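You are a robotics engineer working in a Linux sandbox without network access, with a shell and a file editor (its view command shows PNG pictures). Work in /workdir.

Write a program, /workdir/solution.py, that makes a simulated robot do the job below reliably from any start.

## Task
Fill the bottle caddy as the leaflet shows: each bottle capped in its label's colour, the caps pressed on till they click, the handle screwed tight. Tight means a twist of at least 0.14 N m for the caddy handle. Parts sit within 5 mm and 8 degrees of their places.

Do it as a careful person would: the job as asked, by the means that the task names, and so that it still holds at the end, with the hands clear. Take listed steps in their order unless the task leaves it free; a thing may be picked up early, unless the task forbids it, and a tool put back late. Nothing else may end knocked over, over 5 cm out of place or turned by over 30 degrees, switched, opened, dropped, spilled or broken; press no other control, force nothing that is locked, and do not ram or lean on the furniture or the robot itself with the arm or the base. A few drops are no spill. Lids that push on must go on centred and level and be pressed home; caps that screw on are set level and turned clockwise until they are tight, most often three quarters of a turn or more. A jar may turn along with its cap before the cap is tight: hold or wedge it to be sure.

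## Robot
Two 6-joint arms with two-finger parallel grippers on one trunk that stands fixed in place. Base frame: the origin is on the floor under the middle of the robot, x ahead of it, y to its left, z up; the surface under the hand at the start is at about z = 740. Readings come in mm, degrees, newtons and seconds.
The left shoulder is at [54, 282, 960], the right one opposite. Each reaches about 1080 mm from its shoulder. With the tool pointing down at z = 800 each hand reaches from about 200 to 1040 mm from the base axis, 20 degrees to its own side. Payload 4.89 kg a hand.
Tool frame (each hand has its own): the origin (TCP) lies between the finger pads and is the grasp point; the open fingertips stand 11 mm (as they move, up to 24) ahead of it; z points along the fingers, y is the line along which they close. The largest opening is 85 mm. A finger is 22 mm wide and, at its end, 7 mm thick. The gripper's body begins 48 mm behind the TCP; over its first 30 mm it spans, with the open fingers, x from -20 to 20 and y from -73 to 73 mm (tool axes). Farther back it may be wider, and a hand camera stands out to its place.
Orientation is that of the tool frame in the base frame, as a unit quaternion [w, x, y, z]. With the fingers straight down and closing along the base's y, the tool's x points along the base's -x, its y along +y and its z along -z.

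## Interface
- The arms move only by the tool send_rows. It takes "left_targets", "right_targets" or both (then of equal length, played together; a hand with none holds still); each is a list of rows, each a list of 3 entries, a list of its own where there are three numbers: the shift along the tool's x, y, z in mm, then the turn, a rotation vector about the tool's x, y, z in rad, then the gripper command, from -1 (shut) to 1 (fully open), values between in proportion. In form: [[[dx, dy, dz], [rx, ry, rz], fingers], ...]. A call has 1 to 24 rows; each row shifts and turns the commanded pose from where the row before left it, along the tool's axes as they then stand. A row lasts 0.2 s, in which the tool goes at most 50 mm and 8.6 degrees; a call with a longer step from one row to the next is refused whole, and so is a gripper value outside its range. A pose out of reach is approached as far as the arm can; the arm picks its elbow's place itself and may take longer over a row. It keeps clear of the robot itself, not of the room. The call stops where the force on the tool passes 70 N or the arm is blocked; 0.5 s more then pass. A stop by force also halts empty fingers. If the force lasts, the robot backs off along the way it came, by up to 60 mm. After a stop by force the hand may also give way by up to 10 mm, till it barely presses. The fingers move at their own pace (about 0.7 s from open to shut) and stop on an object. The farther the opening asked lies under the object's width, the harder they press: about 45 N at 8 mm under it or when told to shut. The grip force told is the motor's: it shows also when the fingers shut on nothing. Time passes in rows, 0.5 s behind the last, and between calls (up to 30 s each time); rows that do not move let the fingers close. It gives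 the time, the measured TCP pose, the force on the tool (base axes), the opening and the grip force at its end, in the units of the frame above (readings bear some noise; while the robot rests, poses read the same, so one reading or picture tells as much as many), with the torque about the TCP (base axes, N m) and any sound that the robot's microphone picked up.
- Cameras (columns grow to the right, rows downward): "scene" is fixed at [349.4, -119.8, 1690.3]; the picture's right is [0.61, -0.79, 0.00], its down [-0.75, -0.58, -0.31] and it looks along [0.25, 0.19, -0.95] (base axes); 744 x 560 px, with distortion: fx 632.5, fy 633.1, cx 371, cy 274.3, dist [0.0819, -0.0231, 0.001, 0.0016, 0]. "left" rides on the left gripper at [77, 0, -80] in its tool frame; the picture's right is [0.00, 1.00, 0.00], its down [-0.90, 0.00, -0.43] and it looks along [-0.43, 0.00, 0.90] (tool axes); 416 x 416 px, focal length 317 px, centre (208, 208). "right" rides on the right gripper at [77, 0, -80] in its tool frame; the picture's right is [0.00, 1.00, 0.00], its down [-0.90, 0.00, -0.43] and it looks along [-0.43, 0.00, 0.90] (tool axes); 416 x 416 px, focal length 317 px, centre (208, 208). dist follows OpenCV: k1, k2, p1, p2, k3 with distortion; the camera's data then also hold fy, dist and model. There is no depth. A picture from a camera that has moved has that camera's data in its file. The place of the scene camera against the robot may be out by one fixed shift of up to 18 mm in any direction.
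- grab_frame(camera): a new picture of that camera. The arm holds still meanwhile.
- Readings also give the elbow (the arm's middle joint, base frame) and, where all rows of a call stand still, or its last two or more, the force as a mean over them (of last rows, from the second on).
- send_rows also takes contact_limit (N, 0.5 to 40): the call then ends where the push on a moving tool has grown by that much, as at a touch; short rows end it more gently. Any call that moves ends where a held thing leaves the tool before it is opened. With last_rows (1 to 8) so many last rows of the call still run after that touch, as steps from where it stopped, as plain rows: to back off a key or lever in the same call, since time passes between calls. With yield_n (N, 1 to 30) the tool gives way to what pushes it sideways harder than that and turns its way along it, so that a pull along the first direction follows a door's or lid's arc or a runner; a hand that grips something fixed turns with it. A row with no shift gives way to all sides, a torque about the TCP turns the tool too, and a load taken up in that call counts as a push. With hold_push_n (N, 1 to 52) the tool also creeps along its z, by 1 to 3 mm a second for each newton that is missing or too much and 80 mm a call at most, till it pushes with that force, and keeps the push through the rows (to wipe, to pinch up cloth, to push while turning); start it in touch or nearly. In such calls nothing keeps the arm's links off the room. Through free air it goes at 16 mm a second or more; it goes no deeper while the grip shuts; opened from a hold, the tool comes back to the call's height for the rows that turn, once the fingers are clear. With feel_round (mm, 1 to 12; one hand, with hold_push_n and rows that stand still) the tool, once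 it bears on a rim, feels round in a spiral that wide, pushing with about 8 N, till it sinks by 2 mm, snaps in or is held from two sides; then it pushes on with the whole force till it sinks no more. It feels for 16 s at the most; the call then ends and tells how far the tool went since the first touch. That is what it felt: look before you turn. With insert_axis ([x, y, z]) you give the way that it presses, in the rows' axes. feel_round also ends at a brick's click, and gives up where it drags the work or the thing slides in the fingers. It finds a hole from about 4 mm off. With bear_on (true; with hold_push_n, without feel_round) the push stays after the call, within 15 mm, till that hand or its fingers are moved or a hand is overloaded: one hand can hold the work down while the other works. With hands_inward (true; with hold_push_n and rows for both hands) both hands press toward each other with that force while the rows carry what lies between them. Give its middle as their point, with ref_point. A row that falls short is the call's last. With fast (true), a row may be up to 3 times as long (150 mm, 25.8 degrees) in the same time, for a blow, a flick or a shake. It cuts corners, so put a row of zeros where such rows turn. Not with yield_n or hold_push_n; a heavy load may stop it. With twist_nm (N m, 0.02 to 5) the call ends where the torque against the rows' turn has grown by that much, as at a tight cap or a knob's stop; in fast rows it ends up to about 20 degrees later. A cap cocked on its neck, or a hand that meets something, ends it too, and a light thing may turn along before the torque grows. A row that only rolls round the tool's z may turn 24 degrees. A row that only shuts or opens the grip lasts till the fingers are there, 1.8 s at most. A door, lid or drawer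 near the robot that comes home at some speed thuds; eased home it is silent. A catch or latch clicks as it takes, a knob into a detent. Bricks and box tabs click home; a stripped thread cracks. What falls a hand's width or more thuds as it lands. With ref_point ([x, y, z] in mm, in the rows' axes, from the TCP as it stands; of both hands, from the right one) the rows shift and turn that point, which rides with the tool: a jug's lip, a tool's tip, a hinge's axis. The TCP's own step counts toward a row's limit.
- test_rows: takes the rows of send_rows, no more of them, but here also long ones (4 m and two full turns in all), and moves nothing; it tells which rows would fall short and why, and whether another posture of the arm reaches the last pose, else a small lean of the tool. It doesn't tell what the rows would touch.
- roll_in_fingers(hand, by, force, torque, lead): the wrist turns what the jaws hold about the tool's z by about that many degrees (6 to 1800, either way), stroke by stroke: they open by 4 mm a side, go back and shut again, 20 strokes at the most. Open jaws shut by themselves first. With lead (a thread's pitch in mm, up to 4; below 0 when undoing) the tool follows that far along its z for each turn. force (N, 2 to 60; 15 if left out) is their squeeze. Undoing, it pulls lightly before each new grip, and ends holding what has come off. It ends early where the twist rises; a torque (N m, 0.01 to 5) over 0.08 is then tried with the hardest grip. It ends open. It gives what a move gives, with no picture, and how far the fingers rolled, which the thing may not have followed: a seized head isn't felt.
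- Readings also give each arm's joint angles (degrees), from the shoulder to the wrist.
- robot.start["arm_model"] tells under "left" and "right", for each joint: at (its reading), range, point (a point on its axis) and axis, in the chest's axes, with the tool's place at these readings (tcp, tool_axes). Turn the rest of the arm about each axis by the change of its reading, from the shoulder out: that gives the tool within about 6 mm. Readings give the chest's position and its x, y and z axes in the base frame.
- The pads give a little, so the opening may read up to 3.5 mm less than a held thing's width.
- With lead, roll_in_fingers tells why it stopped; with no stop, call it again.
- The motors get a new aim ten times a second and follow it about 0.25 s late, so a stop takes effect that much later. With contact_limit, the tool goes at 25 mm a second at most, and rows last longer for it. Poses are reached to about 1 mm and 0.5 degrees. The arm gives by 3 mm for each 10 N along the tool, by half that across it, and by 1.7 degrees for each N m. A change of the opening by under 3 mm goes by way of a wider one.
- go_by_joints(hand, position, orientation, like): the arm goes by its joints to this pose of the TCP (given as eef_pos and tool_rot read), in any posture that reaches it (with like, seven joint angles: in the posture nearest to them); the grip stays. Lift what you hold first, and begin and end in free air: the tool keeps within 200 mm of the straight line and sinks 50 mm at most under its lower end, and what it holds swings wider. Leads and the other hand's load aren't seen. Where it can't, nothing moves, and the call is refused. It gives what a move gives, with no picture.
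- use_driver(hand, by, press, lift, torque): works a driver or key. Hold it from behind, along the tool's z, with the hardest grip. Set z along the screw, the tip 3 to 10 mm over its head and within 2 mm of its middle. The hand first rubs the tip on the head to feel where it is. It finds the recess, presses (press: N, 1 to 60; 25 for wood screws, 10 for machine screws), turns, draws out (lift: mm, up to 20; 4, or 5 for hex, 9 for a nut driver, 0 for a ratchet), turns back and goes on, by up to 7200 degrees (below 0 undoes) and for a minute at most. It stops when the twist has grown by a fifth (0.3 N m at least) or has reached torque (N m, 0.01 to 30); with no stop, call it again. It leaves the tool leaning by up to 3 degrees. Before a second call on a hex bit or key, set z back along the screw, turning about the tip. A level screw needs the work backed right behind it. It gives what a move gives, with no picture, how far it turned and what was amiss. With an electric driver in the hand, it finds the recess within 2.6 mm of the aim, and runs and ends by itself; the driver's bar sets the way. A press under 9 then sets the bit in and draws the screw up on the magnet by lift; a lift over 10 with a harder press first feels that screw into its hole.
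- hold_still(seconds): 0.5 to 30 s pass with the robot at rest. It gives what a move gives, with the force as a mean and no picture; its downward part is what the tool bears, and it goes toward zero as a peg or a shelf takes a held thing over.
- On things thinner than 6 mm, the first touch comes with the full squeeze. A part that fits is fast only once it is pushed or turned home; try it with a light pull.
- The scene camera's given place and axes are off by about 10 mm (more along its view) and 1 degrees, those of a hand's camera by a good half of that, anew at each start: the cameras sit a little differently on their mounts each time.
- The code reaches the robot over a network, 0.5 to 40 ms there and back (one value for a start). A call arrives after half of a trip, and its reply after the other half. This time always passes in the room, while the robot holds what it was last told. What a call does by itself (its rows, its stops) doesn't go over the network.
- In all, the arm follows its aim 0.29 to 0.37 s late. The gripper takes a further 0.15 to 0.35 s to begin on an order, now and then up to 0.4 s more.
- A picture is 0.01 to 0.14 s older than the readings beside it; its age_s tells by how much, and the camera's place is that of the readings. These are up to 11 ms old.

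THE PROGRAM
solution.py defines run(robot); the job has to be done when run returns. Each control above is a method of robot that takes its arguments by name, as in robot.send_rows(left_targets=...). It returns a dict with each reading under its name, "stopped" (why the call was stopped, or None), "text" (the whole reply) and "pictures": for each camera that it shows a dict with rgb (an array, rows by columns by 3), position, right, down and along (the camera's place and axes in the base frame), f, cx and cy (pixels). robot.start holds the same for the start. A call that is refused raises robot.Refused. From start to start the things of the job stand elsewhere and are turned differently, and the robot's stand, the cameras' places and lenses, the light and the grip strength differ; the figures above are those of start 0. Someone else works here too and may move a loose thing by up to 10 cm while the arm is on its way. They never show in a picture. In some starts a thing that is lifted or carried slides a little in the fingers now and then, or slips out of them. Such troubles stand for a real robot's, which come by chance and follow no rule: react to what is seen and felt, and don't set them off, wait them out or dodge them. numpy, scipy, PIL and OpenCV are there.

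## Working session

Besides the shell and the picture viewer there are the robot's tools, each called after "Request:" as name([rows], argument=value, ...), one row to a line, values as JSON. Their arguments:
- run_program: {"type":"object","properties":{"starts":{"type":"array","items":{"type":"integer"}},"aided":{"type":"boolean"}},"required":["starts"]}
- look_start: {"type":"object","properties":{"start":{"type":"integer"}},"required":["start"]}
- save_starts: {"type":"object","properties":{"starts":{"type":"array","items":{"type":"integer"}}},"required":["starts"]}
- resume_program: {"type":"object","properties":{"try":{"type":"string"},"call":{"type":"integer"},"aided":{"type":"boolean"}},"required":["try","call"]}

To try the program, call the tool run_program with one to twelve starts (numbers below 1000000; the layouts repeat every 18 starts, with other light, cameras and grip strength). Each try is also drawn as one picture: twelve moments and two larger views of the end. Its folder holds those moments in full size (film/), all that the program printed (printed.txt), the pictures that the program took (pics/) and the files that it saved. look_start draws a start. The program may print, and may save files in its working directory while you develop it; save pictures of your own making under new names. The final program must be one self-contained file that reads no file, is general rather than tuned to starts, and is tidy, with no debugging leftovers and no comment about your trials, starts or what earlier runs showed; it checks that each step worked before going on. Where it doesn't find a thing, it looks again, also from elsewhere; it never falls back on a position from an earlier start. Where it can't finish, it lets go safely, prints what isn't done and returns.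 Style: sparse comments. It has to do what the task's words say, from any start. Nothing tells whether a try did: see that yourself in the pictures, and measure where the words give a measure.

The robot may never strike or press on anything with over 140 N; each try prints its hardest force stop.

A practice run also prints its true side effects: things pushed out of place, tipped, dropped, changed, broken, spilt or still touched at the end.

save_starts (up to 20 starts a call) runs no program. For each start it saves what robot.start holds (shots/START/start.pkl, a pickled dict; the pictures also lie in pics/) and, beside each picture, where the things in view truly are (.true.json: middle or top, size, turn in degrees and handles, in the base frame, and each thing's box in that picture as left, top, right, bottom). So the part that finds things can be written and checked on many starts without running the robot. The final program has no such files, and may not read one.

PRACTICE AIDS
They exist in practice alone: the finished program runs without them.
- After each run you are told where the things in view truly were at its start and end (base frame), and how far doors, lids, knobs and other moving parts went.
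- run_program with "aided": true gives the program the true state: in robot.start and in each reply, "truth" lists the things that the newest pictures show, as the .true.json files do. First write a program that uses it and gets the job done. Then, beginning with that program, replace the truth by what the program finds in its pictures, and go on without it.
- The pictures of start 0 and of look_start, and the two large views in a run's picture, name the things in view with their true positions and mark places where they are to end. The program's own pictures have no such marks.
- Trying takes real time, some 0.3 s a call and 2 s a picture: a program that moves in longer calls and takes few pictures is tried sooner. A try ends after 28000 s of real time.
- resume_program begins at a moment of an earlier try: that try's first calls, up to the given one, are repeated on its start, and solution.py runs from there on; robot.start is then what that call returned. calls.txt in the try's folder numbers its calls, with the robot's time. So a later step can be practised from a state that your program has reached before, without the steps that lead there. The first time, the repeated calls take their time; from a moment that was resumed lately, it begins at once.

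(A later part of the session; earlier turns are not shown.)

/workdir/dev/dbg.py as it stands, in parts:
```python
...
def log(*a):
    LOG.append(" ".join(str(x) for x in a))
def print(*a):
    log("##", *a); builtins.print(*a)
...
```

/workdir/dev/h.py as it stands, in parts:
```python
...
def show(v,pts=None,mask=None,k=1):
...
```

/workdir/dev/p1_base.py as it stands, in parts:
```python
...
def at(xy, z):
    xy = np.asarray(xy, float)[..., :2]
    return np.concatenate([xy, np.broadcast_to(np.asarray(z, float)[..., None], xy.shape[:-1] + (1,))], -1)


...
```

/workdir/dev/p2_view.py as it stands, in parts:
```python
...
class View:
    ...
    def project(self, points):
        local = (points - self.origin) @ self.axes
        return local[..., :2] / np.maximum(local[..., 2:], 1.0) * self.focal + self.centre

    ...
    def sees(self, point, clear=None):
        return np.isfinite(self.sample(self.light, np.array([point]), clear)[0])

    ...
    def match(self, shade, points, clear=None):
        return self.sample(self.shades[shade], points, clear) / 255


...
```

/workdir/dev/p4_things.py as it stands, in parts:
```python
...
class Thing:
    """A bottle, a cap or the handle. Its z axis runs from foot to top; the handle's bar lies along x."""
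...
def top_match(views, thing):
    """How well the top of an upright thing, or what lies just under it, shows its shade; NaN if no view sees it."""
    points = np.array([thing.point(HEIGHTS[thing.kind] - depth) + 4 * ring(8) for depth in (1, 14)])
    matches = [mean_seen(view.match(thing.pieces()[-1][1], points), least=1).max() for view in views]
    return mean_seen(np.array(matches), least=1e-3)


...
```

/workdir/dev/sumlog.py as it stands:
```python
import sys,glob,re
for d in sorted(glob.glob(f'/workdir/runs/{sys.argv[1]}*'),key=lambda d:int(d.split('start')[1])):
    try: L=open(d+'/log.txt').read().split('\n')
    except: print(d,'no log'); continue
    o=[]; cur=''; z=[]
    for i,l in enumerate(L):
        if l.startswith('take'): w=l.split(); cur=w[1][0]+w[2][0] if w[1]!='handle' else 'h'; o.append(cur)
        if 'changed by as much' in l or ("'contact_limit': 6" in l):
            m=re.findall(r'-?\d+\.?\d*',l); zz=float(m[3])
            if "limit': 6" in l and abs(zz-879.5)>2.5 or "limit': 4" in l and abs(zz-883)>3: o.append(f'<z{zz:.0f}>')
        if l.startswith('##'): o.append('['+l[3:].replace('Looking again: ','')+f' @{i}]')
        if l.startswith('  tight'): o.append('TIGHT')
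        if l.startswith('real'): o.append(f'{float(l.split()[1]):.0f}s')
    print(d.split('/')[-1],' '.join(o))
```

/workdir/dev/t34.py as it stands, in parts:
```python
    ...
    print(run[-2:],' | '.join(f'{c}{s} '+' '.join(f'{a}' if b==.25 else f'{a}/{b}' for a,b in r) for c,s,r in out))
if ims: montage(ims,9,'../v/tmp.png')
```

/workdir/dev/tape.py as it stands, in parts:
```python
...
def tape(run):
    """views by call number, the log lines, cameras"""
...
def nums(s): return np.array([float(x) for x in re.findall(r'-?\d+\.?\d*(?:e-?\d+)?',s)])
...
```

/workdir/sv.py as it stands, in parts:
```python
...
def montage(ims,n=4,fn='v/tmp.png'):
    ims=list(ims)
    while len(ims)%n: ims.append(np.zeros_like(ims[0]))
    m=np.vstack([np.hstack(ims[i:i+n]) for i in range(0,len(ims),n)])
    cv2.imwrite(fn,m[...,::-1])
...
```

Request:
run_program(starts=[46,49,50,51,53,58,59,63])

```text
start 46: the program ran to its end; ended at 775 s after 577 calls; force stops 2, the hardest at 83 N; side effects: none; picture: runs/018_start46/film.png
truly, at the start (base frame, mm): bottle caddy middle [624.0, 71.0, 775.0], turned -93.0 degrees; small vinegar bottle middle [493.0, 228.0, 801.0], turned 137.0 degrees; small vinegar bottle middle [593.0, -192.0, 801.0], turned -137.0 degrees; small soy sauce bottle middle [681.0, -129.0, 801.0], turned -12.0 degrees; small soy sauce bottle middle [641.0, 296.0, 801.0], turned 88.0 degrees; small fish sauce bottle middle [514.0, 360.0, 801.0], turned -106.0 degrees; small fish sauce bottle middle [491.0, -18.0, 801.0], turned 41.0 degrees; small cooking oil bottle middle [707.0, 292.0, 801.0], turned -164.0 degrees; small cooking oil bottle middle [755.0, -229.0, 801.0], turned -129.0 degrees; bottle cap middle [469.0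, 90.0, 749.0], turned 155.0 degrees; bottle cap middle [698.0, 373.0, 749.0], turned 41.0 degrees; bottle cap middle [368.0, 21.0, 749.0], turned 78.0 degrees; bottle cap middle [529.0, -109.0, 749.0], turned 108.0 degrees; bottle cap middle [388.0, 95.0, 749.0], turned -102.0 degrees; bottle cap middle [342.0, 238.0, 749.0], turned -13.0 degrees; bottle cap middle [475.0, 157.0, 749.0], turned 165.0 degrees
truly, at the end (base frame, mm): bottle caddy middle [624.0, 71.0, 775.0], turned -93.0 degrees; small vinegar bottle middle [667.0, 165.0, 809.0], turned 134.0 degrees; small vinegar bottle middle [369.0, -38.0, 761.0], turned -61.0 degrees; small soy sauce bottle middle [587.0, 106.0, 809.0], turned -16.0 degrees; small soy sauce bottle middle [663.0, 102.0, 809.0], turned 88.0 degrees; small fish sauce bottle middle [597.0, 163.0, 813.0], turned -155.0 degrees; small fish sauce bottle middle [660.0, 38.0, 809.0], turned 42.0 degrees; small cooking oil bottle middle [657.0, -26.0, 809.0], turned -164.0 degrees; small cooking oil bottle middle [581.0, -24.0, 809.0], turned -129.0 degrees; bottle cap middle [469.0, 90.0, 749.0], turned 155.0 degrees; bottle cap middle [698.0, 373.0, 749.0], turned 41.0 degrees; bottle cap middle [368.0, 21.0, 749.0], turned 78.0 degrees; bottle cap middle [529.0, -109.0, 749.0], turned 108.0 degrees; bottle cap middle [388.0, 95.0, 749.0], turned -102.0 degrees; bottle cap middle [342.0, 238.0, 749.0], turned -13.0 degrees; bottle cap middle [475.0, 157.0, 749.0], turned 165.0 degrees
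Looking again: the green bottle slipped out of the fingers.
exp drop blue bottle [ 12.   18.2 901. ]
Looking again: exp bottle.
Looking again: the right arm stopped: stopped in row 2 (right hand): the force on the tool passed its limit at 72 N (the readings are from after the stop); the commanded pose is now the measured one.
Looking again: the left arm stopped: stopped in row 2 (left hand): the force on the tool passed its limit at 83 N (the readings are from after the stop); the commanded pose is now the measured one.
Looking again: the green bottle slipped out of the fingers.
Looking again: the left arm stopped: stopped in row 1 (left hand): the held thing left the tool; the commanded pose is now the measured one.
Looking again: the red bottle slipped out of the fingers.
Looking again: the green bottle is not where it was.
Looking again: the green bottle is not where it was.
Looking again: the green bottle is not where it was.
Stopped: the green bottle is not where it was.
Not done: green bottle, blue bottle, green cap, red cap, blue cap, yellow cap, green cap, red cap, blue cap, yellow cap, handle.

start 49: the program ran to its end; ended at 374 s after 268 calls; force stops 0; side effects: none; picture: runs/018_start49/film.png
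truly, at the start (base frame, mm): bottle caddy middle [713.0, -20.0, 775.0], turned -88.0 degrees; small vinegar bottle middle [805.0, 156.0, 801.0], turned 2.0 degrees; small vinegar bottle middle [629.0, -209.0, 801.0], turned 94.0 degrees; small soy sauce bottle middle [699.0, -285.0, 801.0], turned -166.0 degrees; small soy sauce bottle middle [709.0, 183.0, 801.0], turned -40.0 degrees; small fish sauce bottle middle [513.0, 19.0, 801.0], turned 13.0 degrees; small fish sauce bottle middle [444.0, -224.0, 801.0], turned 138.0 degrees; small cooking oil bottle middle [842.0, 245.0, 801.0], turned -91.0 degrees; small cooking oil bottle middle [818.0, -289.0, 801.0], turned -139.0 degrees; bottle cap middle [412.0, -64.0, 749.0], turned -49.0 degrees; bottle cap middle [531.0, 113.0, 749.0], turned -13.0 degrees; bottle cap middle [607.0, 181.0, 749.0], turned 130.0 degrees; bottle cap middle [581.0, -119.0, 749.0], turned 87.0 degrees; bottle cap middle [839.0, -151.0, 749.0], turned 69.0 degrees; bottle cap middle [621.0, 250.0, 749.0], turned 44.0 degrees; bottle cap middle [482.0, -137.0, 749.0], turned -142.0 degrees
truly, at the end (base frame, mm): bottle caddy middle [713.0, -20.0, 775.0], turned -88.0 degrees; small vinegar bottle middle [748.0, 80.0, 810.0], turned 3.0 degrees; small vinegar bottle middle [672.0, 74.0, 809.0], turned 95.0 degrees; small soy sauce bottle middle [752.0, 11.0, 810.0], turned -167.0 degrees; small soy sauce bottle middle [706.0, 36.0, 816.0], turned -76.0 degrees; small fish sauce bottle middle [676.0, -53.0, 809.0], turned 13.0 degrees; small fish sauce bottle middle [752.0, -51.0, 809.0], turned 138.0 degrees; small cooking oil bottle middle [679.0, -119.0, 809.0], turned -90.0 degrees; small cooking oil bottle middle [754.0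, -114.0, 809.0], turned -139.0 degrees; bottle cap middle [412.0, -64.0, 749.0], turned -49.0 degrees; bottle cap middle [531.0, 113.0, 749.0], turned -13.0 degrees; bottle cap middle [607.0, 181.0, 749.0], turned 130.0 degrees; bottle cap middle [581.0, -119.0, 749.0], turned 87.0 degrees; bottle cap middle [444.0, 180.0, 749.0], turned 68.0 degrees; bottle cap middle [621.0, 250.0, 749.0], turned 44.0 degrees; bottle cap middle [482.0, -137.0, 749.0], turned -142.0 degrees
exp drop red bottle [-22.3  87.6 899. ]
Looking again: exp bottle.
Stopped: the red bottle cannot be reached.
Not done: red bottle, green cap, red cap, blue cap, yellow cap, green cap, red cap, blue cap, yellow cap, handle.

start 50: the program ran to its end; ended at 1454 s after 916 calls; force stops 0; side effects: none; picture: runs/018_start50/film.png
truly, at the start (base frame, mm): bottle caddy middle [780.0, 23.0, 775.0], turned -86.0 degrees; small vinegar bottle middle [488.0, 116.0, 801.0], turned 124.0 degrees; small vinegar bottle middle [545.0, -145.0, 801.0], turned 148.0 degrees; small soy sauce bottle middle [956.0, -290.0, 801.0], turned -137.0 degrees; small soy sauce bottle middle [580.0, 100.0, 801.0], turned -99.0 degrees; small fish sauce bottle middle [632.0, 172.0, 801.0], turned 33.0 degrees; small fish sauce bottle middle [617.0, 24.0, 801.0], turned -14.0 degrees; small cooking oil bottle middle [839.0, 348.0, 801.0], turned 173.0 degrees; small cooking oil bottle middle [853.0, -209.0, 801.0], turned 130.0 degrees; bottle cap middle [594.0, -52.0, 749.0], turned -9.0 degrees; bottle cap middle [478.0, 297.0, 749.0], turned -180.0 degrees; bottle cap middle [656.0, -126.0, 749.0], turned -17.0 degrees; bottle cap middle [523.0, -49.0, 749.0], turned 116.0 degrees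; bottle cap middle [707.0, 243.0, 749.0], turned 3.0 degrees; bottle cap middle [828.0, 206.0, 749.0], turned 35.0 degrees; bottle cap middle [601.0, 255.0, 749.0], turned 0.0 degrees
truly, at the end (base frame, mm): bottle caddy middle [780.0, 23.0, 775.0], turned -86.0 degrees; small vinegar bottle middle [811.0, 123.0, 809.0], turned 124.0 degrees; small vinegar bottle middle [734.0, 115.0, 809.0], turned 148.0 degrees; small soy sauce bottle middle [738.0, 53.0, 809.0], turned -137.0 degrees; small soy sauce bottle middle [815.0, 57.0, 809.0], turned -102.0 degrees; small fish sauce bottle middle [818.0, -6.0, 809.0], turned 33.0 degrees; small fish sauce bottle middle [743.0, -11.0, 809.0], turned -14.0 degrees; small cooking oil bottle middle [749.0, -74.0, 809.0], turned 172.0 degrees; small cooking oil bottle middle [824.0, -69.0, 809.0], turned 130.0 degrees; bottle cap middle [734.0, 115.0, 863.0], turned -9.0 degrees; bottle cap middle [811.0, 123.0, 863.0], turned -180.0 degrees; bottle cap middle [738.0, 53.0, 863.0], turned -126.0 degrees; bottle cap middle [815.0, 57.0, 863.0], turned 116.0 degrees; bottle cap middle [818.0, -6.0, 863.0], turned 4.0 degrees; bottle cap middle [743.0, -11.0, 863.0], turned 50.0 degrees; bottle cap middle [749.0, -74.0, 863.0], turned 0.0 degrees
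exp drop red bottle [-22.7  47.7 815.3]
Looking again: exp bottle.
exp drop red cap [-54.6   5.9 922.1]
Looking again: exp cap.
Looking again: the handle is not where it was.
Looking again: the fingers did not close squarely on the handle.
Looking again: the fingers did not close squarely on the handle.
The caddy is filled, capped and has its handle.

start 51: the program ran to its end; ended at 886 s after 620 calls; force stops 0; side effects: none; picture: runs/018_start51/film.png
truly, at the start (base frame, mm): bottle caddy middle [646.0, -28.0, 775.0], turned -90.0 degrees; small vinegar bottle middle [731.0, 245.0, 801.0], turned -118.0 degrees; small vinegar bottle middle [738.0, -286.0, 801.0], turned -149.0 degrees; small soy sauce bottle middle [336.0, -117.0, 801.0], turned 43.0 degrees; small soy sauce bottle middle [409.0, 191.0, 801.0], turned 171.0 degrees; small fish sauce bottle middle [477.0, 133.0, 801.0], turned 66.0 degrees; small fish sauce bottle middle [570.0, -222.0, 801.0], turned 46.0 degrees; small cooking oil bottle middle [445.0, -127.0, 801.0], turned 80.0 degrees; small cooking oil bottle middle [409.0, -260.0, 801.0], turned -52.0 degrees; bottle cap middle [566.0, 150.0, 749.0], turned 94.0 degrees; bottle cap middle [515.0, 216.0, 749.0], turned 133.0 degrees; bottle cap middle [317.0, 69.0, 749.0], turned -138.0 degrees; bottle cap middle [649.0, -317.0, 749.0], turned -54.0 degrees; bottle cap middle [500.0, -63.0, 749.0], turned 24.0 degrees; bottle cap middle [404.0, 103.0, 749.0], turned -24.0 degrees; bottle cap middle [463.0, 35.0, 749.0], turned 5.0 degrees
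truly, at the end (base frame, mm): bottle caddy middle [646.0, -28.0, 775.0], turned -90.0 degrees; small vinegar bottle middle [684.0, 67.0, 809.0], turned -117.0 degrees; small vinegar bottle middle [608.0, 68.0, 809.0], turned -149.0 degrees; small soy sauce bottle middle [608.0, 4.0, 809.0], turned 43.0 degrees; small soy sauce bottle middle [685.0, 4.0, 809.0], turned 171.0 degrees; small fish sauce bottle middle [607.0, -61.0, 809.0], turned 65.0 degrees; small fish sauce bottle middle [686.0, -61.0, 809.0], turned 45.0 degrees; small cooking oil bottle middle [608.0, -126.0, 809.0], turned 80.0 degrees; small cooking oil bottle middle [683.0, -122.0, 809.0], turned -52.0 degrees; bottle cap middle [608.0, 68.0, 863.0], turned -142.0 degrees; bottle cap middle [684.0, 67.0, 863.0], turned 134.0 degrees; bottle cap middle [608.0, 4.0, 863.0], turned -142.0 degrees; bottle cap middle [685.0, 4.0, 863.0], turned -83.0 degrees; bottle cap middle [686.0, -61.0, 863.0], turned 25.0 degrees; bottle cap middle [607.0, -61.0, 863.0], turned -25.0 degrees; bottle cap middle [608.0, -126.0, 863.0], turned 5.0 degrees
exp drop blue bottle [ -1.7 -86.6 817.2]
Looking again: exp bottle.
Looking again: the red cap is no longer where it was.
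exp drop green cap [-67.  153.9 921.8]
Looking again: exp cap.
The caddy is filled, capped and has its handle.

start 53: the program ran to its end; ended at 987 s after 716 calls; force stops 0; side effects: none; picture: runs/018_start53/film.png
truly, at the start (base frame, mm): bottle caddy middle [598.0, -78.0, 775.0], turned -88.0 degrees; small vinegar bottle middle [331.0, 24.0, 801.0], turned -136.0 degrees; small vinegar bottle middle [376.0, -355.0, 801.0], turned 14.0 degrees; small soy sauce bottle middle [686.0, -331.0, 801.0], turned 71.0 degrees; small soy sauce bottle middle [634.0, 225.0, 801.0], turned 137.0 degrees; small fish sauce bottle middle [712.0, 134.0, 801.0], turned 1.0 degrees; small fish sauce bottle middle [671.0, -257.0, 801.0], turned -74.0 degrees; small cooking oil bottle middle [505.0, 130.0, 801.0], turned 170.0 degrees; small cooking oil bottle middle [588.0, -279.0, 801.0], turned 34.0 degrees; bottle cap middle [425.0, -268.0, 749.0], turned -58.0 degrees; bottle cap middle [410.0, -41.0, 749.0], turned -98.0 degrees; bottle cap middle [476.0, 73.0, 749.0], turned -174.0 degrees; bottle cap middle [477.0, -149.0, 749.0], turned 4.0 degrees; bottle cap middle [737.0, -228.0, 749.0], turned 110.0 degrees; bottle cap middle [501.0, 215.0, 749.0], turned 172.0 degrees; bottle cap middle [333.0, -51.0, 749.0], turned -37.0 degrees
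truly, at the end (base frame, mm): bottle caddy middle [599.0, -78.0, 775.0], turned -88.0 degrees; small vinegar bottle middle [557.0, 16.0, 809.0], turned -136.0 degrees; small vinegar bottle middle [634.0, 20.0, 809.0], turned 14.0 degrees; small soy sauce bottle middle [637.0, -45.0, 809.0], turned 71.0 degrees; small soy sauce bottle middle [558.0, -48.0, 809.0], turned 136.0 degrees; small fish sauce bottle middle [561.0, -112.0, 809.0], turned 1.0 degrees; small fish sauce bottle middle [638.0, -110.0, 809.0], turned -75.0 degrees; small cooking oil bottle middle [564.0, -176.0, 809.0], turned 169.0 degrees; small cooking oil bottle middle [641.0, -173.0, 809.0], turned 34.0 degrees; bottle cap middle [634.0, 20.0, 863.0], turned -59.0 degrees; bottle cap middle [557.0, 16.0, 863.0], turned -53.0 degrees; bottle cap middle [558.0, -48.0, 863.0], turned -174.0 degrees; bottle cap middle [637.0, -45.0, 863.0], turned -11.0 degrees; bottle cap middle [561.0, -112.0, 863.0], turned 108.0 degrees; bottle cap middle [638.0, -110.0, 863.0], turned 172.0 degrees; bottle cap middle [641.0, -173.0, 863.0], turned -36.0 degrees
exp drop blue bottle [ -8.7 -43.7 817.9]
Looking again: exp bottle.
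exp drop green cap [-74.5  81.6 920.5]
Looking again: exp cap.
The caddy is filled, capped and has its handle.

start 58: the program ran to its end; ended at 1052 s after 687 calls; force stops 0; side effects: none; picture: runs/018_start58/film.png
truly, at the start (base frame, mm): bottle caddy middle [737.0, 10.0, 775.0], turned -87.0 degrees; small vinegar bottle middle [591.0, 104.0, 801.0], turned -38.0 degrees; small vinegar bottle middle [381.0, -135.0, 801.0], turned 44.0 degrees; small soy sauce bottle middle [755.0, -204.0, 801.0], turned -18.0 degrees; small soy sauce bottle middle [785.0, 254.0, 801.0], turned 135.0 degrees; small fish sauce bottle middle [637.0, 186.0, 801.0], turned 94.0 degrees; small fish sauce bottle middle [672.0, -199.0, 801.0], turned 20.0 degrees; small cooking oil bottle middle [480.0, 172.0, 801.0], turned 174.0 degrees; small cooking oil bottle middle [858.0, -288.0, 801.0], turned -39.0 degrees; bottle cap middle [535.0, -93.0, 749.0], turned 44.0 degrees; bottle cap middle [417.0, 131.0, 749.0], turned 141.0 degrees; bottle cap middle [855.0, 338.0, 749.0], turned -90.0 degrees; bottle cap middle [591.0, -29.0, 749.0], turned -66.0 degrees; bottle cap middle [494.0, 103.0, 749.0], turned 72.0 degrees; bottle cap middle [540.0, 29.0, 749.0], turned -49.0 degrees; bottle cap middle [501.0, 318.0, 749.0], turned 75.0 degrees
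truly, at the end (base frame, mm): bottle caddy middle [737.0, 10.0, 775.0], turned -87.0 degrees; small vinegar bottle middle [770.0, 106.0, 809.0], turned -38.0 degrees; small vinegar bottle middle [696.0, 104.0, 809.0], turned 42.0 degrees; small soy sauce bottle middle [699.0, 39.0, 809.0], turned -18.0 degrees; small soy sauce bottle middle [773.0, 43.0, 809.0], turned 135.0 degrees; small fish sauce bottle middle [702.0, -24.0, 809.0], turned 94.0 degrees; small fish sauce bottle middle [778.0, -22.0, 809.0], turned 20.0 degrees; small cooking oil bottle middle [780.0, -83.0, 809.0], turned 175.0 degrees; small cooking oil bottle middle [704.0, -88.0, 809.0], turned 45.0 degrees; bottle cap middle [696.0, 104.0, 863.0], turned 42.0 degrees; bottle cap middle [770.0, 106.0, 863.0], turned 141.0 degrees; bottle cap middle [773.0, 43.0, 863.0], turned -60.0 degrees; bottle cap middle [699.0, 39.0, 863.0], turned -66.0 degrees; bottle cap middle [778.0, -22.0, 863.0], turned 72.0 degrees; bottle cap middle [702.0, -24.0, 863.0], turned -48.0 degrees; bottle cap middle [780.0, -83.0, 863.0], turned 120.0 degrees
exp drop yellow bottle [  53.2 -141.3  816.7]
Looking again: exp bottle.
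exp drop green cap [-67.8  63.1 922.7]
Looking again: exp cap.
The caddy is filled, capped and has its handle.

start 59: the program ran to its end; ended at 493 s after 336 calls; force stops 0; side effects: none; picture: runs/018_start59/film.png
truly, at the start (base frame, mm): bottle caddy middle [706.0, -73.0, 775.0], turned -79.0 degrees; small vinegar bottle middle [800.0, 228.0, 801.0], turned 136.0 degrees; small vinegar bottle middle [677.0, -344.0, 801.0], turned 0.0 degrees; small soy sauce bottle middle [550.0, -243.0, 801.0], turned 133.0 degrees; small soy sauce bottle middle [524.0, 36.0, 801.0], turned -97.0 degrees; small fish sauce bottle middle [570.0, 200.0, 801.0], turned 3.0 degrees; small fish sauce bottle middle [734.0, -273.0, 801.0], turned 35.0 degrees; small cooking oil bottle middle [704.0, 184.0, 801.0], turned 85.0 degrees; small cooking oil bottle middle [780.0, -353.0, 801.0], turned -15.0 degrees; bottle cap middle [567.0, 136.0, 749.0], turned -14.0 degrees; bottle cap middle [801.0, 141.0, 749.0], turned -126.0 degrees; bottle cap middle [503.0, 197.0, 749.0], turned -147.0 degrees; bottle cap middle [545.0, -109.0, 749.0], turned -150.0 degrees; bottle cap middle [883.0, -357.0, 749.0], turned 159.0 degrees; bottle cap middle [628.0, 147.0, 749.0], turned 35.0 degrees; bottle cap middle [497.0, -304.0, 749.0], turned 10.0 degrees
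truly, at the end (base frame, mm): bottle caddy middle [706.0, -73.0, 775.0], turned -79.0 degrees; small vinegar bottle middle [725.0, 30.0, 809.0], turned 136.0 degrees; small vinegar bottle middle [808.0, -19.0, 789.0], turned -153.0 degrees; small soy sauce bottle middle [735.0, -35.0, 809.0], turned 135.0 degrees; small soy sauce bottle middle [662.0, -49.0, 809.0], turned -97.0 degrees; small fish sauce bottle middle [675.0, -111.0, 809.0], turned 3.0 degrees; small fish sauce bottle middle [750.0, -98.0, 809.0], turned 35.0 degrees; small cooking oil bottle middle [686.0, -175.0, 809.0], turned 85.0 degrees; small cooking oil bottle middle [761.0, -160.0, 809.0], turned -15.0 degrees; bottle cap middle [567.0, 136.0, 749.0], turned -14.0 degrees; bottle cap middle [801.0, 141.0, 749.0], turned -126.0 degrees; bottle cap middle [503.0, 197.0, 749.0], turned -147.0 degrees; bottle cap middle [545.0, -109.0, 749.0], turned -150.0 degrees; bottle cap middle [883.0, -357.0, 749.0], turned 159.0 degrees; bottle cap middle [628.0, 147.0, 749.0], turned 35.0 degrees; bottle cap middle [497.0, -304.0, 749.0], turned 10.0 degrees
exp drop green bottle [ 18.8  32.1 816.7]
Looking again: exp bottle.
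Not done: green bottle, green cap, red cap, blue cap, yellow cap, green cap, red cap, blue cap, yellow cap, handle.

start 63: the program ran to its end; ended at 797 s after 531 calls; force stops 0; side effects: none; picture: runs/018_start63/film.png
truly, at the start (base frame, mm): bottle caddy middle [619.0, 109.0, 775.0], turned -91.0 degrees; small vinegar bottle middle [466.0, 130.0, 801.0], turned 127.0 degrees; small vinegar bottle middle [383.0, -132.0, 801.0], turned 152.0 degrees; small soy sauce bottle middle [687.0, -159.0, 801.0], turned -16.0 degrees; small soy sauce bottle middle [520.0, 366.0, 801.0], turned 150.0 degrees; small fish sauce bottle middle [359.0, 340.0, 801.0], turned 76.0 degrees; small fish sauce bottle middle [448.0, -8.0, 801.0], turned 103.0 degrees; small cooking oil bottle middle [793.0, 368.0, 801.0], turned -73.0 degrees; small cooking oil bottle middle [641.0, -89.0, 801.0], turned 177.0 degrees; bottle cap middle [671.0, 295.0, 749.0], turned -13.0 degrees; bottle cap middle [594.0, 326.0, 749.0], turned 30.0 degrees; bottle cap middle [462.0, 212.0, 749.0], turned -23.0 degrees; bottle cap middle [858.0, -200.0, 749.0], turned 45.0 degrees; bottle cap middle [379.0, -199.0, 749.0], turned -48.0 degrees; bottle cap middle [467.0, 49.0, 749.0], turned -88.0 degrees; bottle cap middle [341.0, 119.0, 749.0], turned 22.0 degrees
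truly, at the end (base frame, mm): bottle caddy middle [619.0, 109.0, 775.0], turned -91.0 degrees; small vinegar bottle middle [658.0, 204.0, 809.0], turned 128.0 degrees; small vinegar bottle middle [582.0, 205.0, 809.0], turned 152.0 degrees; small soy sauce bottle middle [581.0, 142.0, 809.0], turned 163.0 degrees; small soy sauce bottle middle [658.0, 139.0, 809.0], turned 149.0 degrees; small fish sauce bottle middle [656.0, 77.0, 809.0], turned 76.0 degrees; small fish sauce bottle middle [580.0, 78.0, 809.0], turned 104.0 degrees; small cooking oil bottle middle [656.0, 11.0, 809.0], turned -73.0 degrees; small cooking oil bottle middle [580.0, 12.0, 809.0], turned 177.0 degrees; bottle cap middle [582.0, 205.0, 863.0], turned 63.0 degrees; bottle cap middle [658.0, 204.0, 863.0], turned 32.0 degrees; bottle cap middle [658.0, 139.0, 863.0], turned -24.0 degrees; bottle cap middle [596.0, 109.0, 808.0], turned 56.0 degrees; bottle cap middle [656.0, 77.0, 863.0], turned -47.0 degrees; bottle cap middle [580.0, 78.0, 863.0], turned -88.0 degrees; bottle cap middle [580.0, 12.0, 863.0], turned 23.0 degrees
exp drop red bottle [-25.7   2.5 900.2]
Looking again: exp bottle.
exp drop red cap [  5.9 -21.8 924.8]
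Looking again: exp cap.
Stopped: the red cap cannot be reached.
Not done: red cap, handle.
```

```bash
cd /workdir/dev; cat > brief.py <<'E'
import sys,re
L=open(f'/workdir/runs/{sys.argv[1]}/log.txt').read().split('\n'); a,b=int(sys.argv[2]),int(sys.argv[3]); mv=len(sys.argv)>4
for i,l in list(enumerate(L))[a:b]:
    if not l.strip() or re.match(r'\s+(#|seat|hollow)',l) or l.startswith('caddy'): continue
    if re.match(r'\s+([rl] |pic)',l) and not mv: continue
    if 'cand' in l and float(l.split()[-1])<.3: continue
    l=re.sub(r'survey \[(\d+).* (\d+)\]',r'survey \1-\2',l); l=re.sub(r' +',' ',l).replace('stopped in ','').replace('the force on the tool ','')
    print(i,l[:150])
E
sed -i "/<z{zz/d; /zz=float/d; /changed by as much/d" sumlog.py; python3 sumlog.py 018; grep -n "exp drop" ../runs/018_start46/log.txt
```

```text
018_start46 gb [the green bottle slipped out of the fingers. @120] gb rb bb [exp drop blue bottle [ 12.   18.2 901. ] @269] [exp bottle. @271] bb yb gb [the right arm stopped: stopped in row 2 (right hand): the force on the tool passed its limit at 72 N (the readings are from after the stop); the commanded pose is now the measured one. @421] gb [the left arm stopped: stopped in row 2 (left hand): the force on the tool passed its limit at 83 N (the readings are from after the stop); the commanded pose is now the measured one. @521] [the green bottle slipped out of the fingers. @598] [the left arm stopped: stopped in row 1 (left hand): the held thing left the tool; the commanded pose is now the measured one. @600] rb [the red bottle slipped out of the fingers. @687] rb yb gb [the green bottle is not where it was. @835] gb [the green bottle is not where it was. @916] gb [the green bottle is not where it was. @1000] gb [Stopped: the green bottle is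 not where it was. @1083] [Not done: green bottle, blue bottle, green cap, red cap, blue cap, yellow cap, green cap, red cap, blue cap, yellow cap, handle. @1087] 1454s
018_start49 bc gb rb bb yb gb rb [exp drop red bottle [-22.3  87.6 899. ] @288] [exp bottle. @290] bb yb [Stopped: the red bottle cannot be reached. @419] [Not done: red bottle, green cap, red cap, blue cap, yellow cap, green cap, red cap, blue cap, yellow cap, handle. @422] 683s
018_start50 bc gb rb [exp drop red bottle [-22.7  47.7 815.3] @181] [exp bottle. @183] rb bb yb gb rb bb yb gc rc bc yc gc rc [exp drop red cap [-54.6   5.9 922.1] @620] [exp cap. @622] bc yc rc rc rc h [the handle is not where it was. @830] h [the fingers did not close squarely on the handle. @995] h [the fingers did not close squarely on the handle. @1086] h h h [The caddy is filled, capped and has its handle. @1468] 2527s
018_start51 gb rb bb [exp drop blue bottle [ -1.7 -86.6 817.2] @169] [exp bottle. @171] bb yb gb rb bb yb gc rc [the red cap is no longer where it was. @443] rc bc yc gc [exp drop green cap [-67.  153.9 921.8] @617] [exp cap. @619] gc rc bc yc h [The caddy is filled, capped and has its handle. @954] 1696s
018_start53 bb bc gb rb bb [exp drop blue bottle [ -8.7 -43.7 817.9] @239] [exp bottle. @242] bb yb gb rb bb yb gc rc bc yc gc [exp drop green cap [-74.5  81.6 920.5] @643] [exp cap. @645] rc bc yc gc gc h [The caddy is filled, capped and has its handle. @1043] 1830s
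018_start58 gb rb bb yb [exp drop yellow bottle [  53.2 -141.3  816.7] @201] [exp bottle. @203] yb gb rb bb yb yb gc rc bc yc gc [exp drop green cap [-67.8  63.1 922.7] @653] [exp cap. @655] rc bc yc gc gc h [The caddy is filled, capped and has its handle. @1037] 1968s
018_start59 gb [exp drop green bottle [ 18.8  32.1 816.7] @117] [exp bottle. @119] gb rb bb yb rb bb yb [Not done: green bottle, green cap, red cap, blue cap, yellow cap, green cap, red cap, blue cap, yellow cap, handle. @596] 863s
018_start63 gb rb bb yb gb rb [exp drop red bottle [-25.7   2.5 900.2] @363] [exp bottle. @365] bb yb rb rb gc rc bc yc gc rc [exp drop red cap [  5.9 -21.8 924.8] @726] [exp cap. @728] bc yc [Stopped: the red cap cannot be reached. @856] [Not done: red cap, handle. @861] 1405s
270:## exp drop blue bottle [ 12.   18.2 901. ]
```

```bash
cd /workdir/dev; python3 brief.py 018_start50 800 1470 | cut -c1-110; python3 brief.py 018_start46 269 425; python3 brief.py 018_start46 410 423 m;  python3 brief.py 018_start46 510 523 m
```

```text
802  seen [ 0.5 -0. 0. ] 0.54 0.0 True
806  seen [ 0.3 -0. 0. ] 0.5 0.0 True
812  neck [ 0.3 -0.6 0. ] 0.57
823  placed 1.0
824 take handle [ 558.8 -238.9 740. ] right [ 558.8 -238.9 873.8 12.1 0. 0. ] 11.9
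829  seen [-2.8 3.9 0. ] 0.15 -11.1 True
830 ## Looking again: the handle is not where it was.
896  cand handle [ 581.4 -284.2 748.6] [ 1. -0.1 0.1] 0.45
897  cand handle [ 581.4 -284.3 748.6] [ 1. -0.1 0.1] 0.45
899  cand handle [ 581.3 -284.4 748.6] [ 1. -0.1 0.1] 0.45
900  cand handle [ 581.1 -284.4 748.6] [ 1. -0.1 0.1] 0.48
901  cand handle [ 581.5 -281.5 763.6] [ 1. -0.2 -0. ] 0.40
908 survey 556-587 lacking {'handle': 1}
970  cand handle [ 581.7 -284. 748.6] [ 1. -0.1 0.1] 0.47
972  cand handle [ 581.7 -284. 748.6] [ 1. -0.1 0.1] 0.47
973  cand handle [ 581.4 -283.9 748.6] [ 1. -0.1 0.1] 0.47
974  cand handle [ 581.6 -284. 748.6] [ 1. -0.1 0.1] 0.48
975  cand handle [ 582.9 -281.4 763.6] [ 1. -0.2 -0.1] 0.32
979 survey 556-620 lacking {}
980 take handle [ 581.6 -284. 748.6] right [ 593.3 -285.7 767.5 -8.4 -7. 0. ] -2.9
985  seen [ 5.6 -0.6 0. ] 0.46 1.0 True
988  seen [-11.1 1.6 0. ] 0.52 -1.0 True
992  seen [ 1.1 -0.1 0. ] 0.54 0.0 True
995 ## Looking again: the fingers did not close squarely on the handle.
1062  cand handle [ 582.1 -284.7 748.6] [ 1. -0.1 0.1] 0.47
1064  cand handle [ 582.1 -284.7 748.6] [ 1. -0.1 0.1] 0.46
1066  cand handle [ 581.6 -285. 748.6] [ 1. -0.1 0.1] 0.51
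1067  cand handle [ 581.6 -285. 748.6] [ 1. -0.1 0.1] 0.50
1068  cand handle [ 582. -282. 763.6] [ 1. -0.2 -0. ] 0.45
1071 survey 636-668 lacking {}
1072 take handle [ 581.6 -285. 748.6] right [ 593.3 -286.7 767.5 -8.1 -7.2 0. ] -9.6
1080  seen [ 7.2 -0.9 0. ] 0.49 1.4 True
1083  seen [6.8 0.3 0. ] 0.39 -2.0 True
1086 ## Looking again: the fingers did not close squarely on the handle.
1155  cand handle [ 582.1 -284.3 748.6] [ 1. -0.2 0.1] 0.44
1157  cand handle [ 582.1 -284.3 748.6] [ 1. -0.2 0.1] 0.42
1158  cand handle [ 862.6 -316.4 748.6] [-1. -0. -0.1] 0.33
1159  cand handle [ 581.8 -284.6 748.6] [ 1. -0.1 0.1] 0.43
1160  cand handle [ 581.8 -284.5 748.6] [ 1. -0.1 0.1] 0.44
1161  cand handle [ 581.9 -281.6 763.6] [ 1. -0.2 -0. ] 0.42
1172 survey 683-713 lacking {'handle': 1}
1235  cand handle [ 582.3 -284.1 748.6] [ 1. -0.1 0.1] 0.45
1236  cand handle [ 582.3 -284.1 748.6] [ 1. -0.1 0.1] 0.45
1237  cand handle [ 863.1 -315.6 748.6] [-1. -0. -0.1] 0.33
1238  cand handle [ 582.1 -284.1 748.6] [ 1. -0.1 0.1] 0.44
1239  cand handle [ 582. -284.1 748.6] [ 1. -0.1 0.1] 0.46
1240  cand handle [ 582.2 -281.3 763.6] [ 1. -0.2 -0. ] 0.36
1244 survey 683-748 lacking {}
1245 take handle [ 582. -284.1 748.6] right [ 593.5 -285.8 767.6 -8.5 -7.7 0. ] -6.7
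1251  seen [-2.2 0. 0. ] 0.53 0.9 True
1254  seen [-13.1 1.1 0. ] 0.43 0.2 True
1258  seen [9.6 0.2 0. ] 0.58 -1.1 True
1270 take handle [447.3 113.6 748.6] left [528.2 113.7 767.8 0.1 40. 0. ] 11.1
1278  seen [ 6.4 -0.2 0. ] 0.94 -2.4 True
1281  seen [ 0.3 -0.2 0. ] 0.88 0.1 True
1285  seen [-0.3 0. 0. ] 0.82 -0.0 True
1300 take handle [508.7 112.9 740. ] left [508.7 112.9 873.8 90. 0. 0. ] 11.1
1305  seen [-0.2 0.6 0. ] 0.98 -0.1 True
1308  seen [-0.2 0.1 0. ] 0.93 0.1 True
1312  seen [-0.3 -0.2 0. ] 0.85 0.2 True
1405  placed 1.0
1466 survey 885-915 lacking {}
1468 ## The caddy is filled, capped and has its handle.
1469 real 2526.7365176677704 cpu 202.747889007
269 ## exp drop blue bottle [ 12. 18.2 901. ]
271 ## Looking again: exp bottle.
311  cand yellow bottle [ 754.6 -229. 740. ] [0. 0. 1.] 0.66
312  cand yellow bottle [706.6 292.4 740. ] [0. 0. 1.] 0.64
313  cand red bottle [ 680.7 -128.5 740. ] [0. 0. 1.] 0.64
314  cand green bottle [ 593.8 -192.3 740. ] [0. 0. 1.] 0.42
315  cand blue bottle [491.4 -17.7 740. ] [0. 0. 1.] 0.53
325  cand blue cap [341.6 237.9 740. ] [0. 0. 1.] 0.99
326  cand blue cap [388.2 94.9 740. ] [0. 0. 1.] 0.98
327  cand green cap [468.9 89.8 740. ] [0. 0. 1.] 0.99
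328  cand green cap [697.8 373. 740. ] [0. 0. 1.] 0.97
329  cand red cap [367.7 20.6 740. ] [0. 0. 1.] 0.98
330  cand red cap [ 529.1 -109.1 740. ] [0. 0. 1.] 0.94
331  cand yellow cap [475. 157.1 740. ] [0. 0. 1.] 0.79
332  cand yellow cap [417.9 273. 740. ] [0. 0. 1.] 0.78
335  cand handle [ 390.7 -150.8 740. ] [0. 0. 1.] 0.98
339 survey 153-181 lacking {}
340 take blue bottle [491.4 -17.7 740. ] left [491.4 -17.7 871.7 0. 0. 0. ] 12.0
346  seen [-0.1 0.1 0. ] 0.6 0.0 True
349  seen [ 0.2 -0.2 0. ] 0.7 0.0 True
354  seen [-0.1 0.2 0. ] 0.63 0.0 True
369  placed 1.0
370 take yellow bottle [706.6 292.4 740. ] left [706.6 292.4 871.7 0. 0. 0. ] 12.0
373  seen [1. 0.1 0. ] 0.63 0.0 True
376  seen [-0.4 0.2 0. ] 0.75 0.0 True
381  seen [ 0.2 -0. 0. ] 0.63 0.0 True
398  placed 1.0
399 take green bottle [ 593.8 -192.3 740. ] right [ 593.8 -192.3 871.7 0. 0. 0. ] 6.5
405  seen [0.1 0.7 0. ] 0.47 0.0 True
408  seen [-0.4 -0.4 0. ] 0.65 0.0 True
412  seen [0.3 0.1 0. ] 0.53 0.0 True
421 ## Looking again: the right arm stopped: row 2 (right hand): passed its limit at 72 N (the readings are from after the stop); the commanded pose is no
410  r 300.5 [ 594.5 -190.8 871.2 0.2 -0.1 -0.2] F [0.1, -0.2, 0.2] T [-0.01, 0.02, -0.01] w 34.2 {'contact_limit': 4} 
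411  pic 235
412  seen [0.3 0.1 0. ] 0.53 0.0 True
413  r 301.9 [ 594.5 -190.9 871.1 0.2 -0.1 -0.2] F [0.3, -0.5, -0.2] T [0.02, 0.02, -0.02] w 19.6 
414  r 303.9 [ 594.7 -190.6 943.5 0.2 -0.1 -0.2] F [0.0, -0.4, -1.5] T [0.04, 0.05, -0.02] w 19.6 
415  r 305.2 [ 594.5 -190.7 1030.8 0.2 -0.1 -0.2] F [0.5, -0.4, -1.0] T [-0.01, 0.0, -0.03] w 19.6 
417  r 308.3 [ 593.3 168. 1030.2 -0.3 -0.2 0.2] F [0.5, 0.0, -1.5] T [-0.02, -0.01, 0.0] w 19.6 
418  r 309.5 [590.7 168.4 965. 0.2 -0.5 -0.2] F [-2.1, 1.8, 27.2] T [-0.36, 0.07, -0.03] w 19.0 
419  pic 241
420  r 311.0 [592.9 170.7 965.1 0.1 -0.5 -1. ] F [-0.9, -0.9, 3.4] T [-0.16, 0.07, -0.03] w 19.0 row 2 (right hand): passed its limit at 72 N (the reading
421 ## Looking again: the right arm stopped: row 2 (right hand): passed its limit at 72 N (the readings are from after the stop); the commanded pose is no
422  r 312.4 [ 594.6 169.6 1030.7 0.1 -0.6 -0.7] F [0.4, 0.1, -2.0] T [0.01, 0.04, 0.01] w 19.0 
510  l 378.0 [442.7 -49.4 896. 0.3 -0.3 -0.3] F [0.6, 0.5, 0.1] T [0.02, -0.02, -0.01] w 33.6 
511  l 379.6 [440.9 -47.6 871.6 -0.1 -0.1 0.1] F [-0.5, -0.7, -0.3] T [0.01, 0.0, -0.03] w 33.6 {'contact_limit': 4} 
512  pic 289
513  seen [-0.1 0.1 0. ] 0.58 0.0 True
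514  l 381.2 [440.8 -47.7 871.5 -0.1 -0.1 0.1] F [-0.5, 1.3, 0.1] T [-0.02, -0.01, 0.0] w 19.1 
515  l 383.2 [442.1 -47.8 942.9 -0.1 -0.1 0.1] F [0.0, 0.5, -1.2] T [0.04, 0.02, -0.02] w 19.1 
516  l 384.5 [ 441.8 -49.6 1030.3 -0.1 0. 0.2] F [0.5, -0.2, -2.1] T [0.02, -0.02, -0.04] w 19.1 
517  l 387.8 [ 589. 166.8 1032.2 -0.1 -0.1 0.1] F [0.2, -0.3, -2.0] T [-0.02, 0.01, -0.02] w 19.1 
518  l 389.1 [591.4 168.8 965.2 -0.1 -0.5 -0.5] F [-2.8, 3.3, 35.5] T [-0.22, 0.1, -0.04] w 19.1 
519  pic 295
520  l 390.3 [592.6 169.4 965.3 -0.1 -0.9 -0.7] F [-1.0, 0.2, 5.1] T [-0.01, 0.13, -0.01] w 19.1 row 2 (left hand): passed its limit at 83 N (the readings
521 ## Looking again: the left arm stopped: row 2 (left hand): passed its limit at 83 N (the readings are from after the stop); the commanded pose is now 
522  l 391.6 [ 593.1 167.8 1030.9 -0.1 -0.9 -0.7] F [0.2, -0.6, -1.6] T [0.01, 0.01, -0.02] w 19.1 
```

```bash
cd /workdir/dev; cat > t36.py <<'E'
from tape import *
ims=[]
def near(run,line,n,pt):
    view,L,T,cad=tape(run)
    l=[l for l in L[line:] if l.startswith('survey')][0]; V=[view(int(k)) for k in nums(l[:l.index(']')])]
    pt=at(cad,820) if pt is None else np.array(pt,float)
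    V=[v for v in V if v.sees(pt) and abs(v.project(pt)-208).max()<150]; V.sort(key=lambda v:np.linalg.norm(v.origin-pt))
    for v in V[:n]:
        c=np.clip(v.project(pt).astype(int),130,286); im=v.rgb[c[1]-130:c[1]+130,c[0]-130:c[0]+130][::-1,::-1]
        ims.append(cv2.resize(np.clip(im*(200/np.percentile(im,85)),0,255).astype(np.uint8),(420,420),interpolation=cv2.INTER_CUBIC))
near('018_start46',270,2,None);near('018_start49',290,2,None);near('018_start59',200,2,None);near('018_start63',730,2,None);near('018_start50',830,2,[640,-290,760])
view,L,T,cad=tape('018_start50')
for l in L[980:995]:
    if l.startswith('    pic'): ims.append(cv2.resize(show(view(int(l.split()[1]))),(420,420)))
montage(ims[:12],4,'../v/tmp.png')
E
OMP_NUM_THREADS=1 python3 t36.py
```

```text
(no output)
```

View /workdir/v/tmp.png

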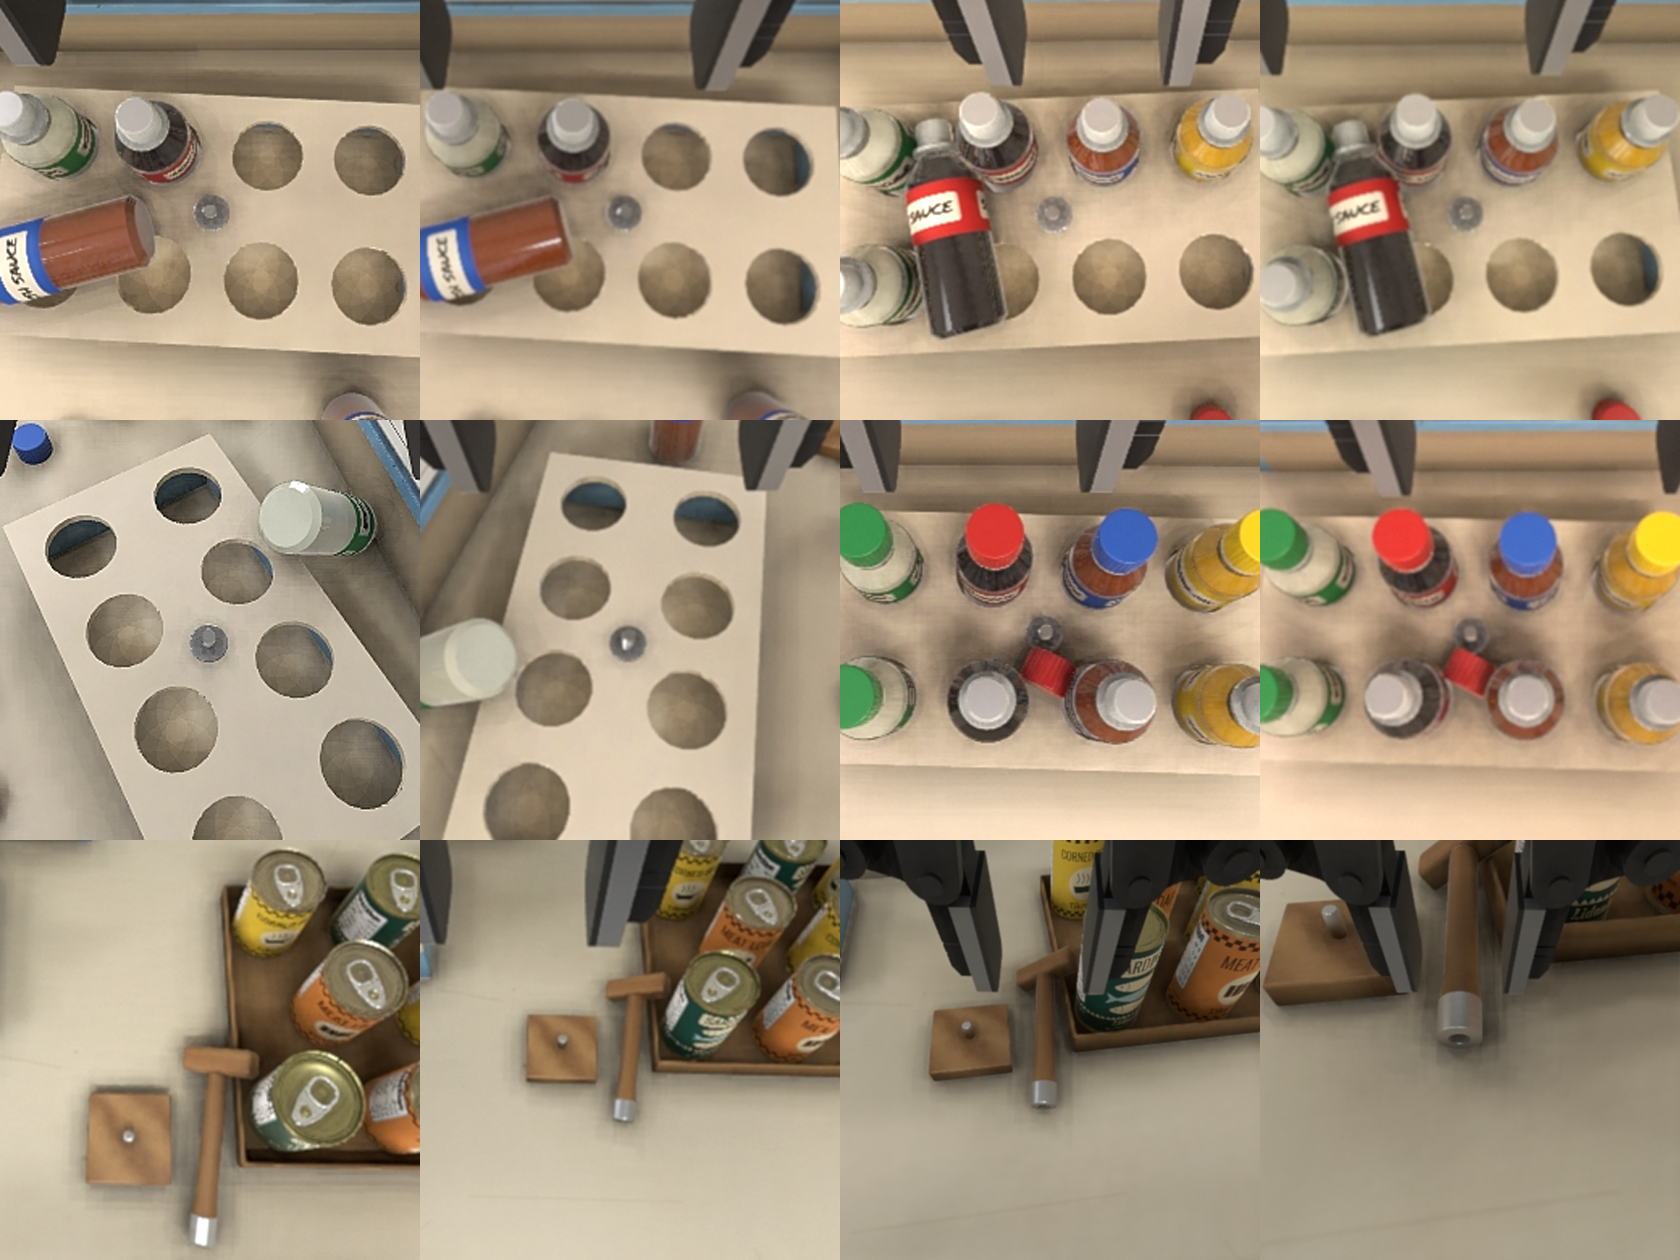

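```bash
cd /workdir/dev; sed -n '300,340p' ../runs/018_start46/log.txt | grep "seat\|cand.*bottle" | cut -c1-100; python3 brief.py 018_start50 620 830 | grep -v seen | cut -c1-120; cat > t37.py <<'E'
from tape import *
view,L,T,cad=tape('018_start50'); ims=[]
H=Thing('handle','',np.array([558.8,-238.9,740.]))
for l in L[600:830]:
    if l.startswith('    pic'):
        v=view(int(l.split()[1])); m=top_match([v],H)
        if np.isfinite(m): print(v.k,v.hand,T[v.k][2]['clock'] if 'clock' in T[v.k][2] else '',v.tcp.round(),round(float(m),2))
E
python3 t37.py
```

```text
  seat bottle 0 True 1.0
  seat bottle 2 True 1.0
  seat bottle 4 False 0.05
  seat bottle 6 False 0.0
  seat bottle 1 False 0.36
  seat bottle 3 False 0.0
  seat bottle 5 False 0.01
  seat bottle 7 False 0.02
  cand yellow bottle [ 754.6 -229.   740. ] [0. 0. 1.] 0.66
   cand yellow bottle [706.6 292.4 740. ] [0. 0. 1.] 0.64
   cand red bottle [ 680.7 -128.5  740. ] [0. 0. 1.] 0.64
   cand green bottle [ 593.8 -192.3  740. ] [0. 0. 1.] 0.42
   cand blue bottle [491.4 -17.7 740. ] [0. 0. 1.] 0.53
620 ## exp drop red cap [-54.6 5.9 922.1]
622 ## Looking again: exp cap.
680  cand blue cap [518.7 204.3 740. ] [0. 0. 1.] 0.97
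682  cand red cap [ 682.3 -140.8 758. ] [-0. -0. -1.] 0.74
683  cand yellow cap [600.8 255.1 740. ] [0. 0. 1.] 0.90
685  cand handle [ 558.8 -238.9 740. ] [0. 0. 1.] 0.82
686  cand handle [ 685.8 -320.4 740. ] [0. 0. 1.] 0.31
688 survey 418-448 lacking {}
689 take blue cap [518.7 204.3 740. ] left [518.7 204.3 769.2 0. 0. 0. ] 10.9
707  neck [-0.6 0.5 0. ] 0.57
716  placed 1.0
717 take yellow cap [600.8 255.1 740. ] left [600.8 255.1 769.2 0. 0. 0. ] 10.9
735  neck [1.5 1.6 0. ] 0.73
742  placed 1.0
743 take red cap [ 682.3 -140.8 758. ] right [ 671.2 -137.8 766.7 -15. -45. 0. ] 10.9
767 take red cap [518. -27.1 754. ] right [490.6 -27. 766.7 -0.2 -45. 0. ] 11.5
794 take red cap [509.9 -28. 740. ] right [509.9 -28. 769.2 0. 0. 0. ] 10.9
812  neck [ 0.3 -0.6 0. ] 0.57
823  placed 1.0
824 take handle [ 558.8 -238.9 740. ] right [ 558.8 -238.9 873.8 12.1 0. 0. ] 11.9
430 right  [ 540. -206. 1079.] 1.0
553 right  [ 558. -238.  949.] 0.62
```

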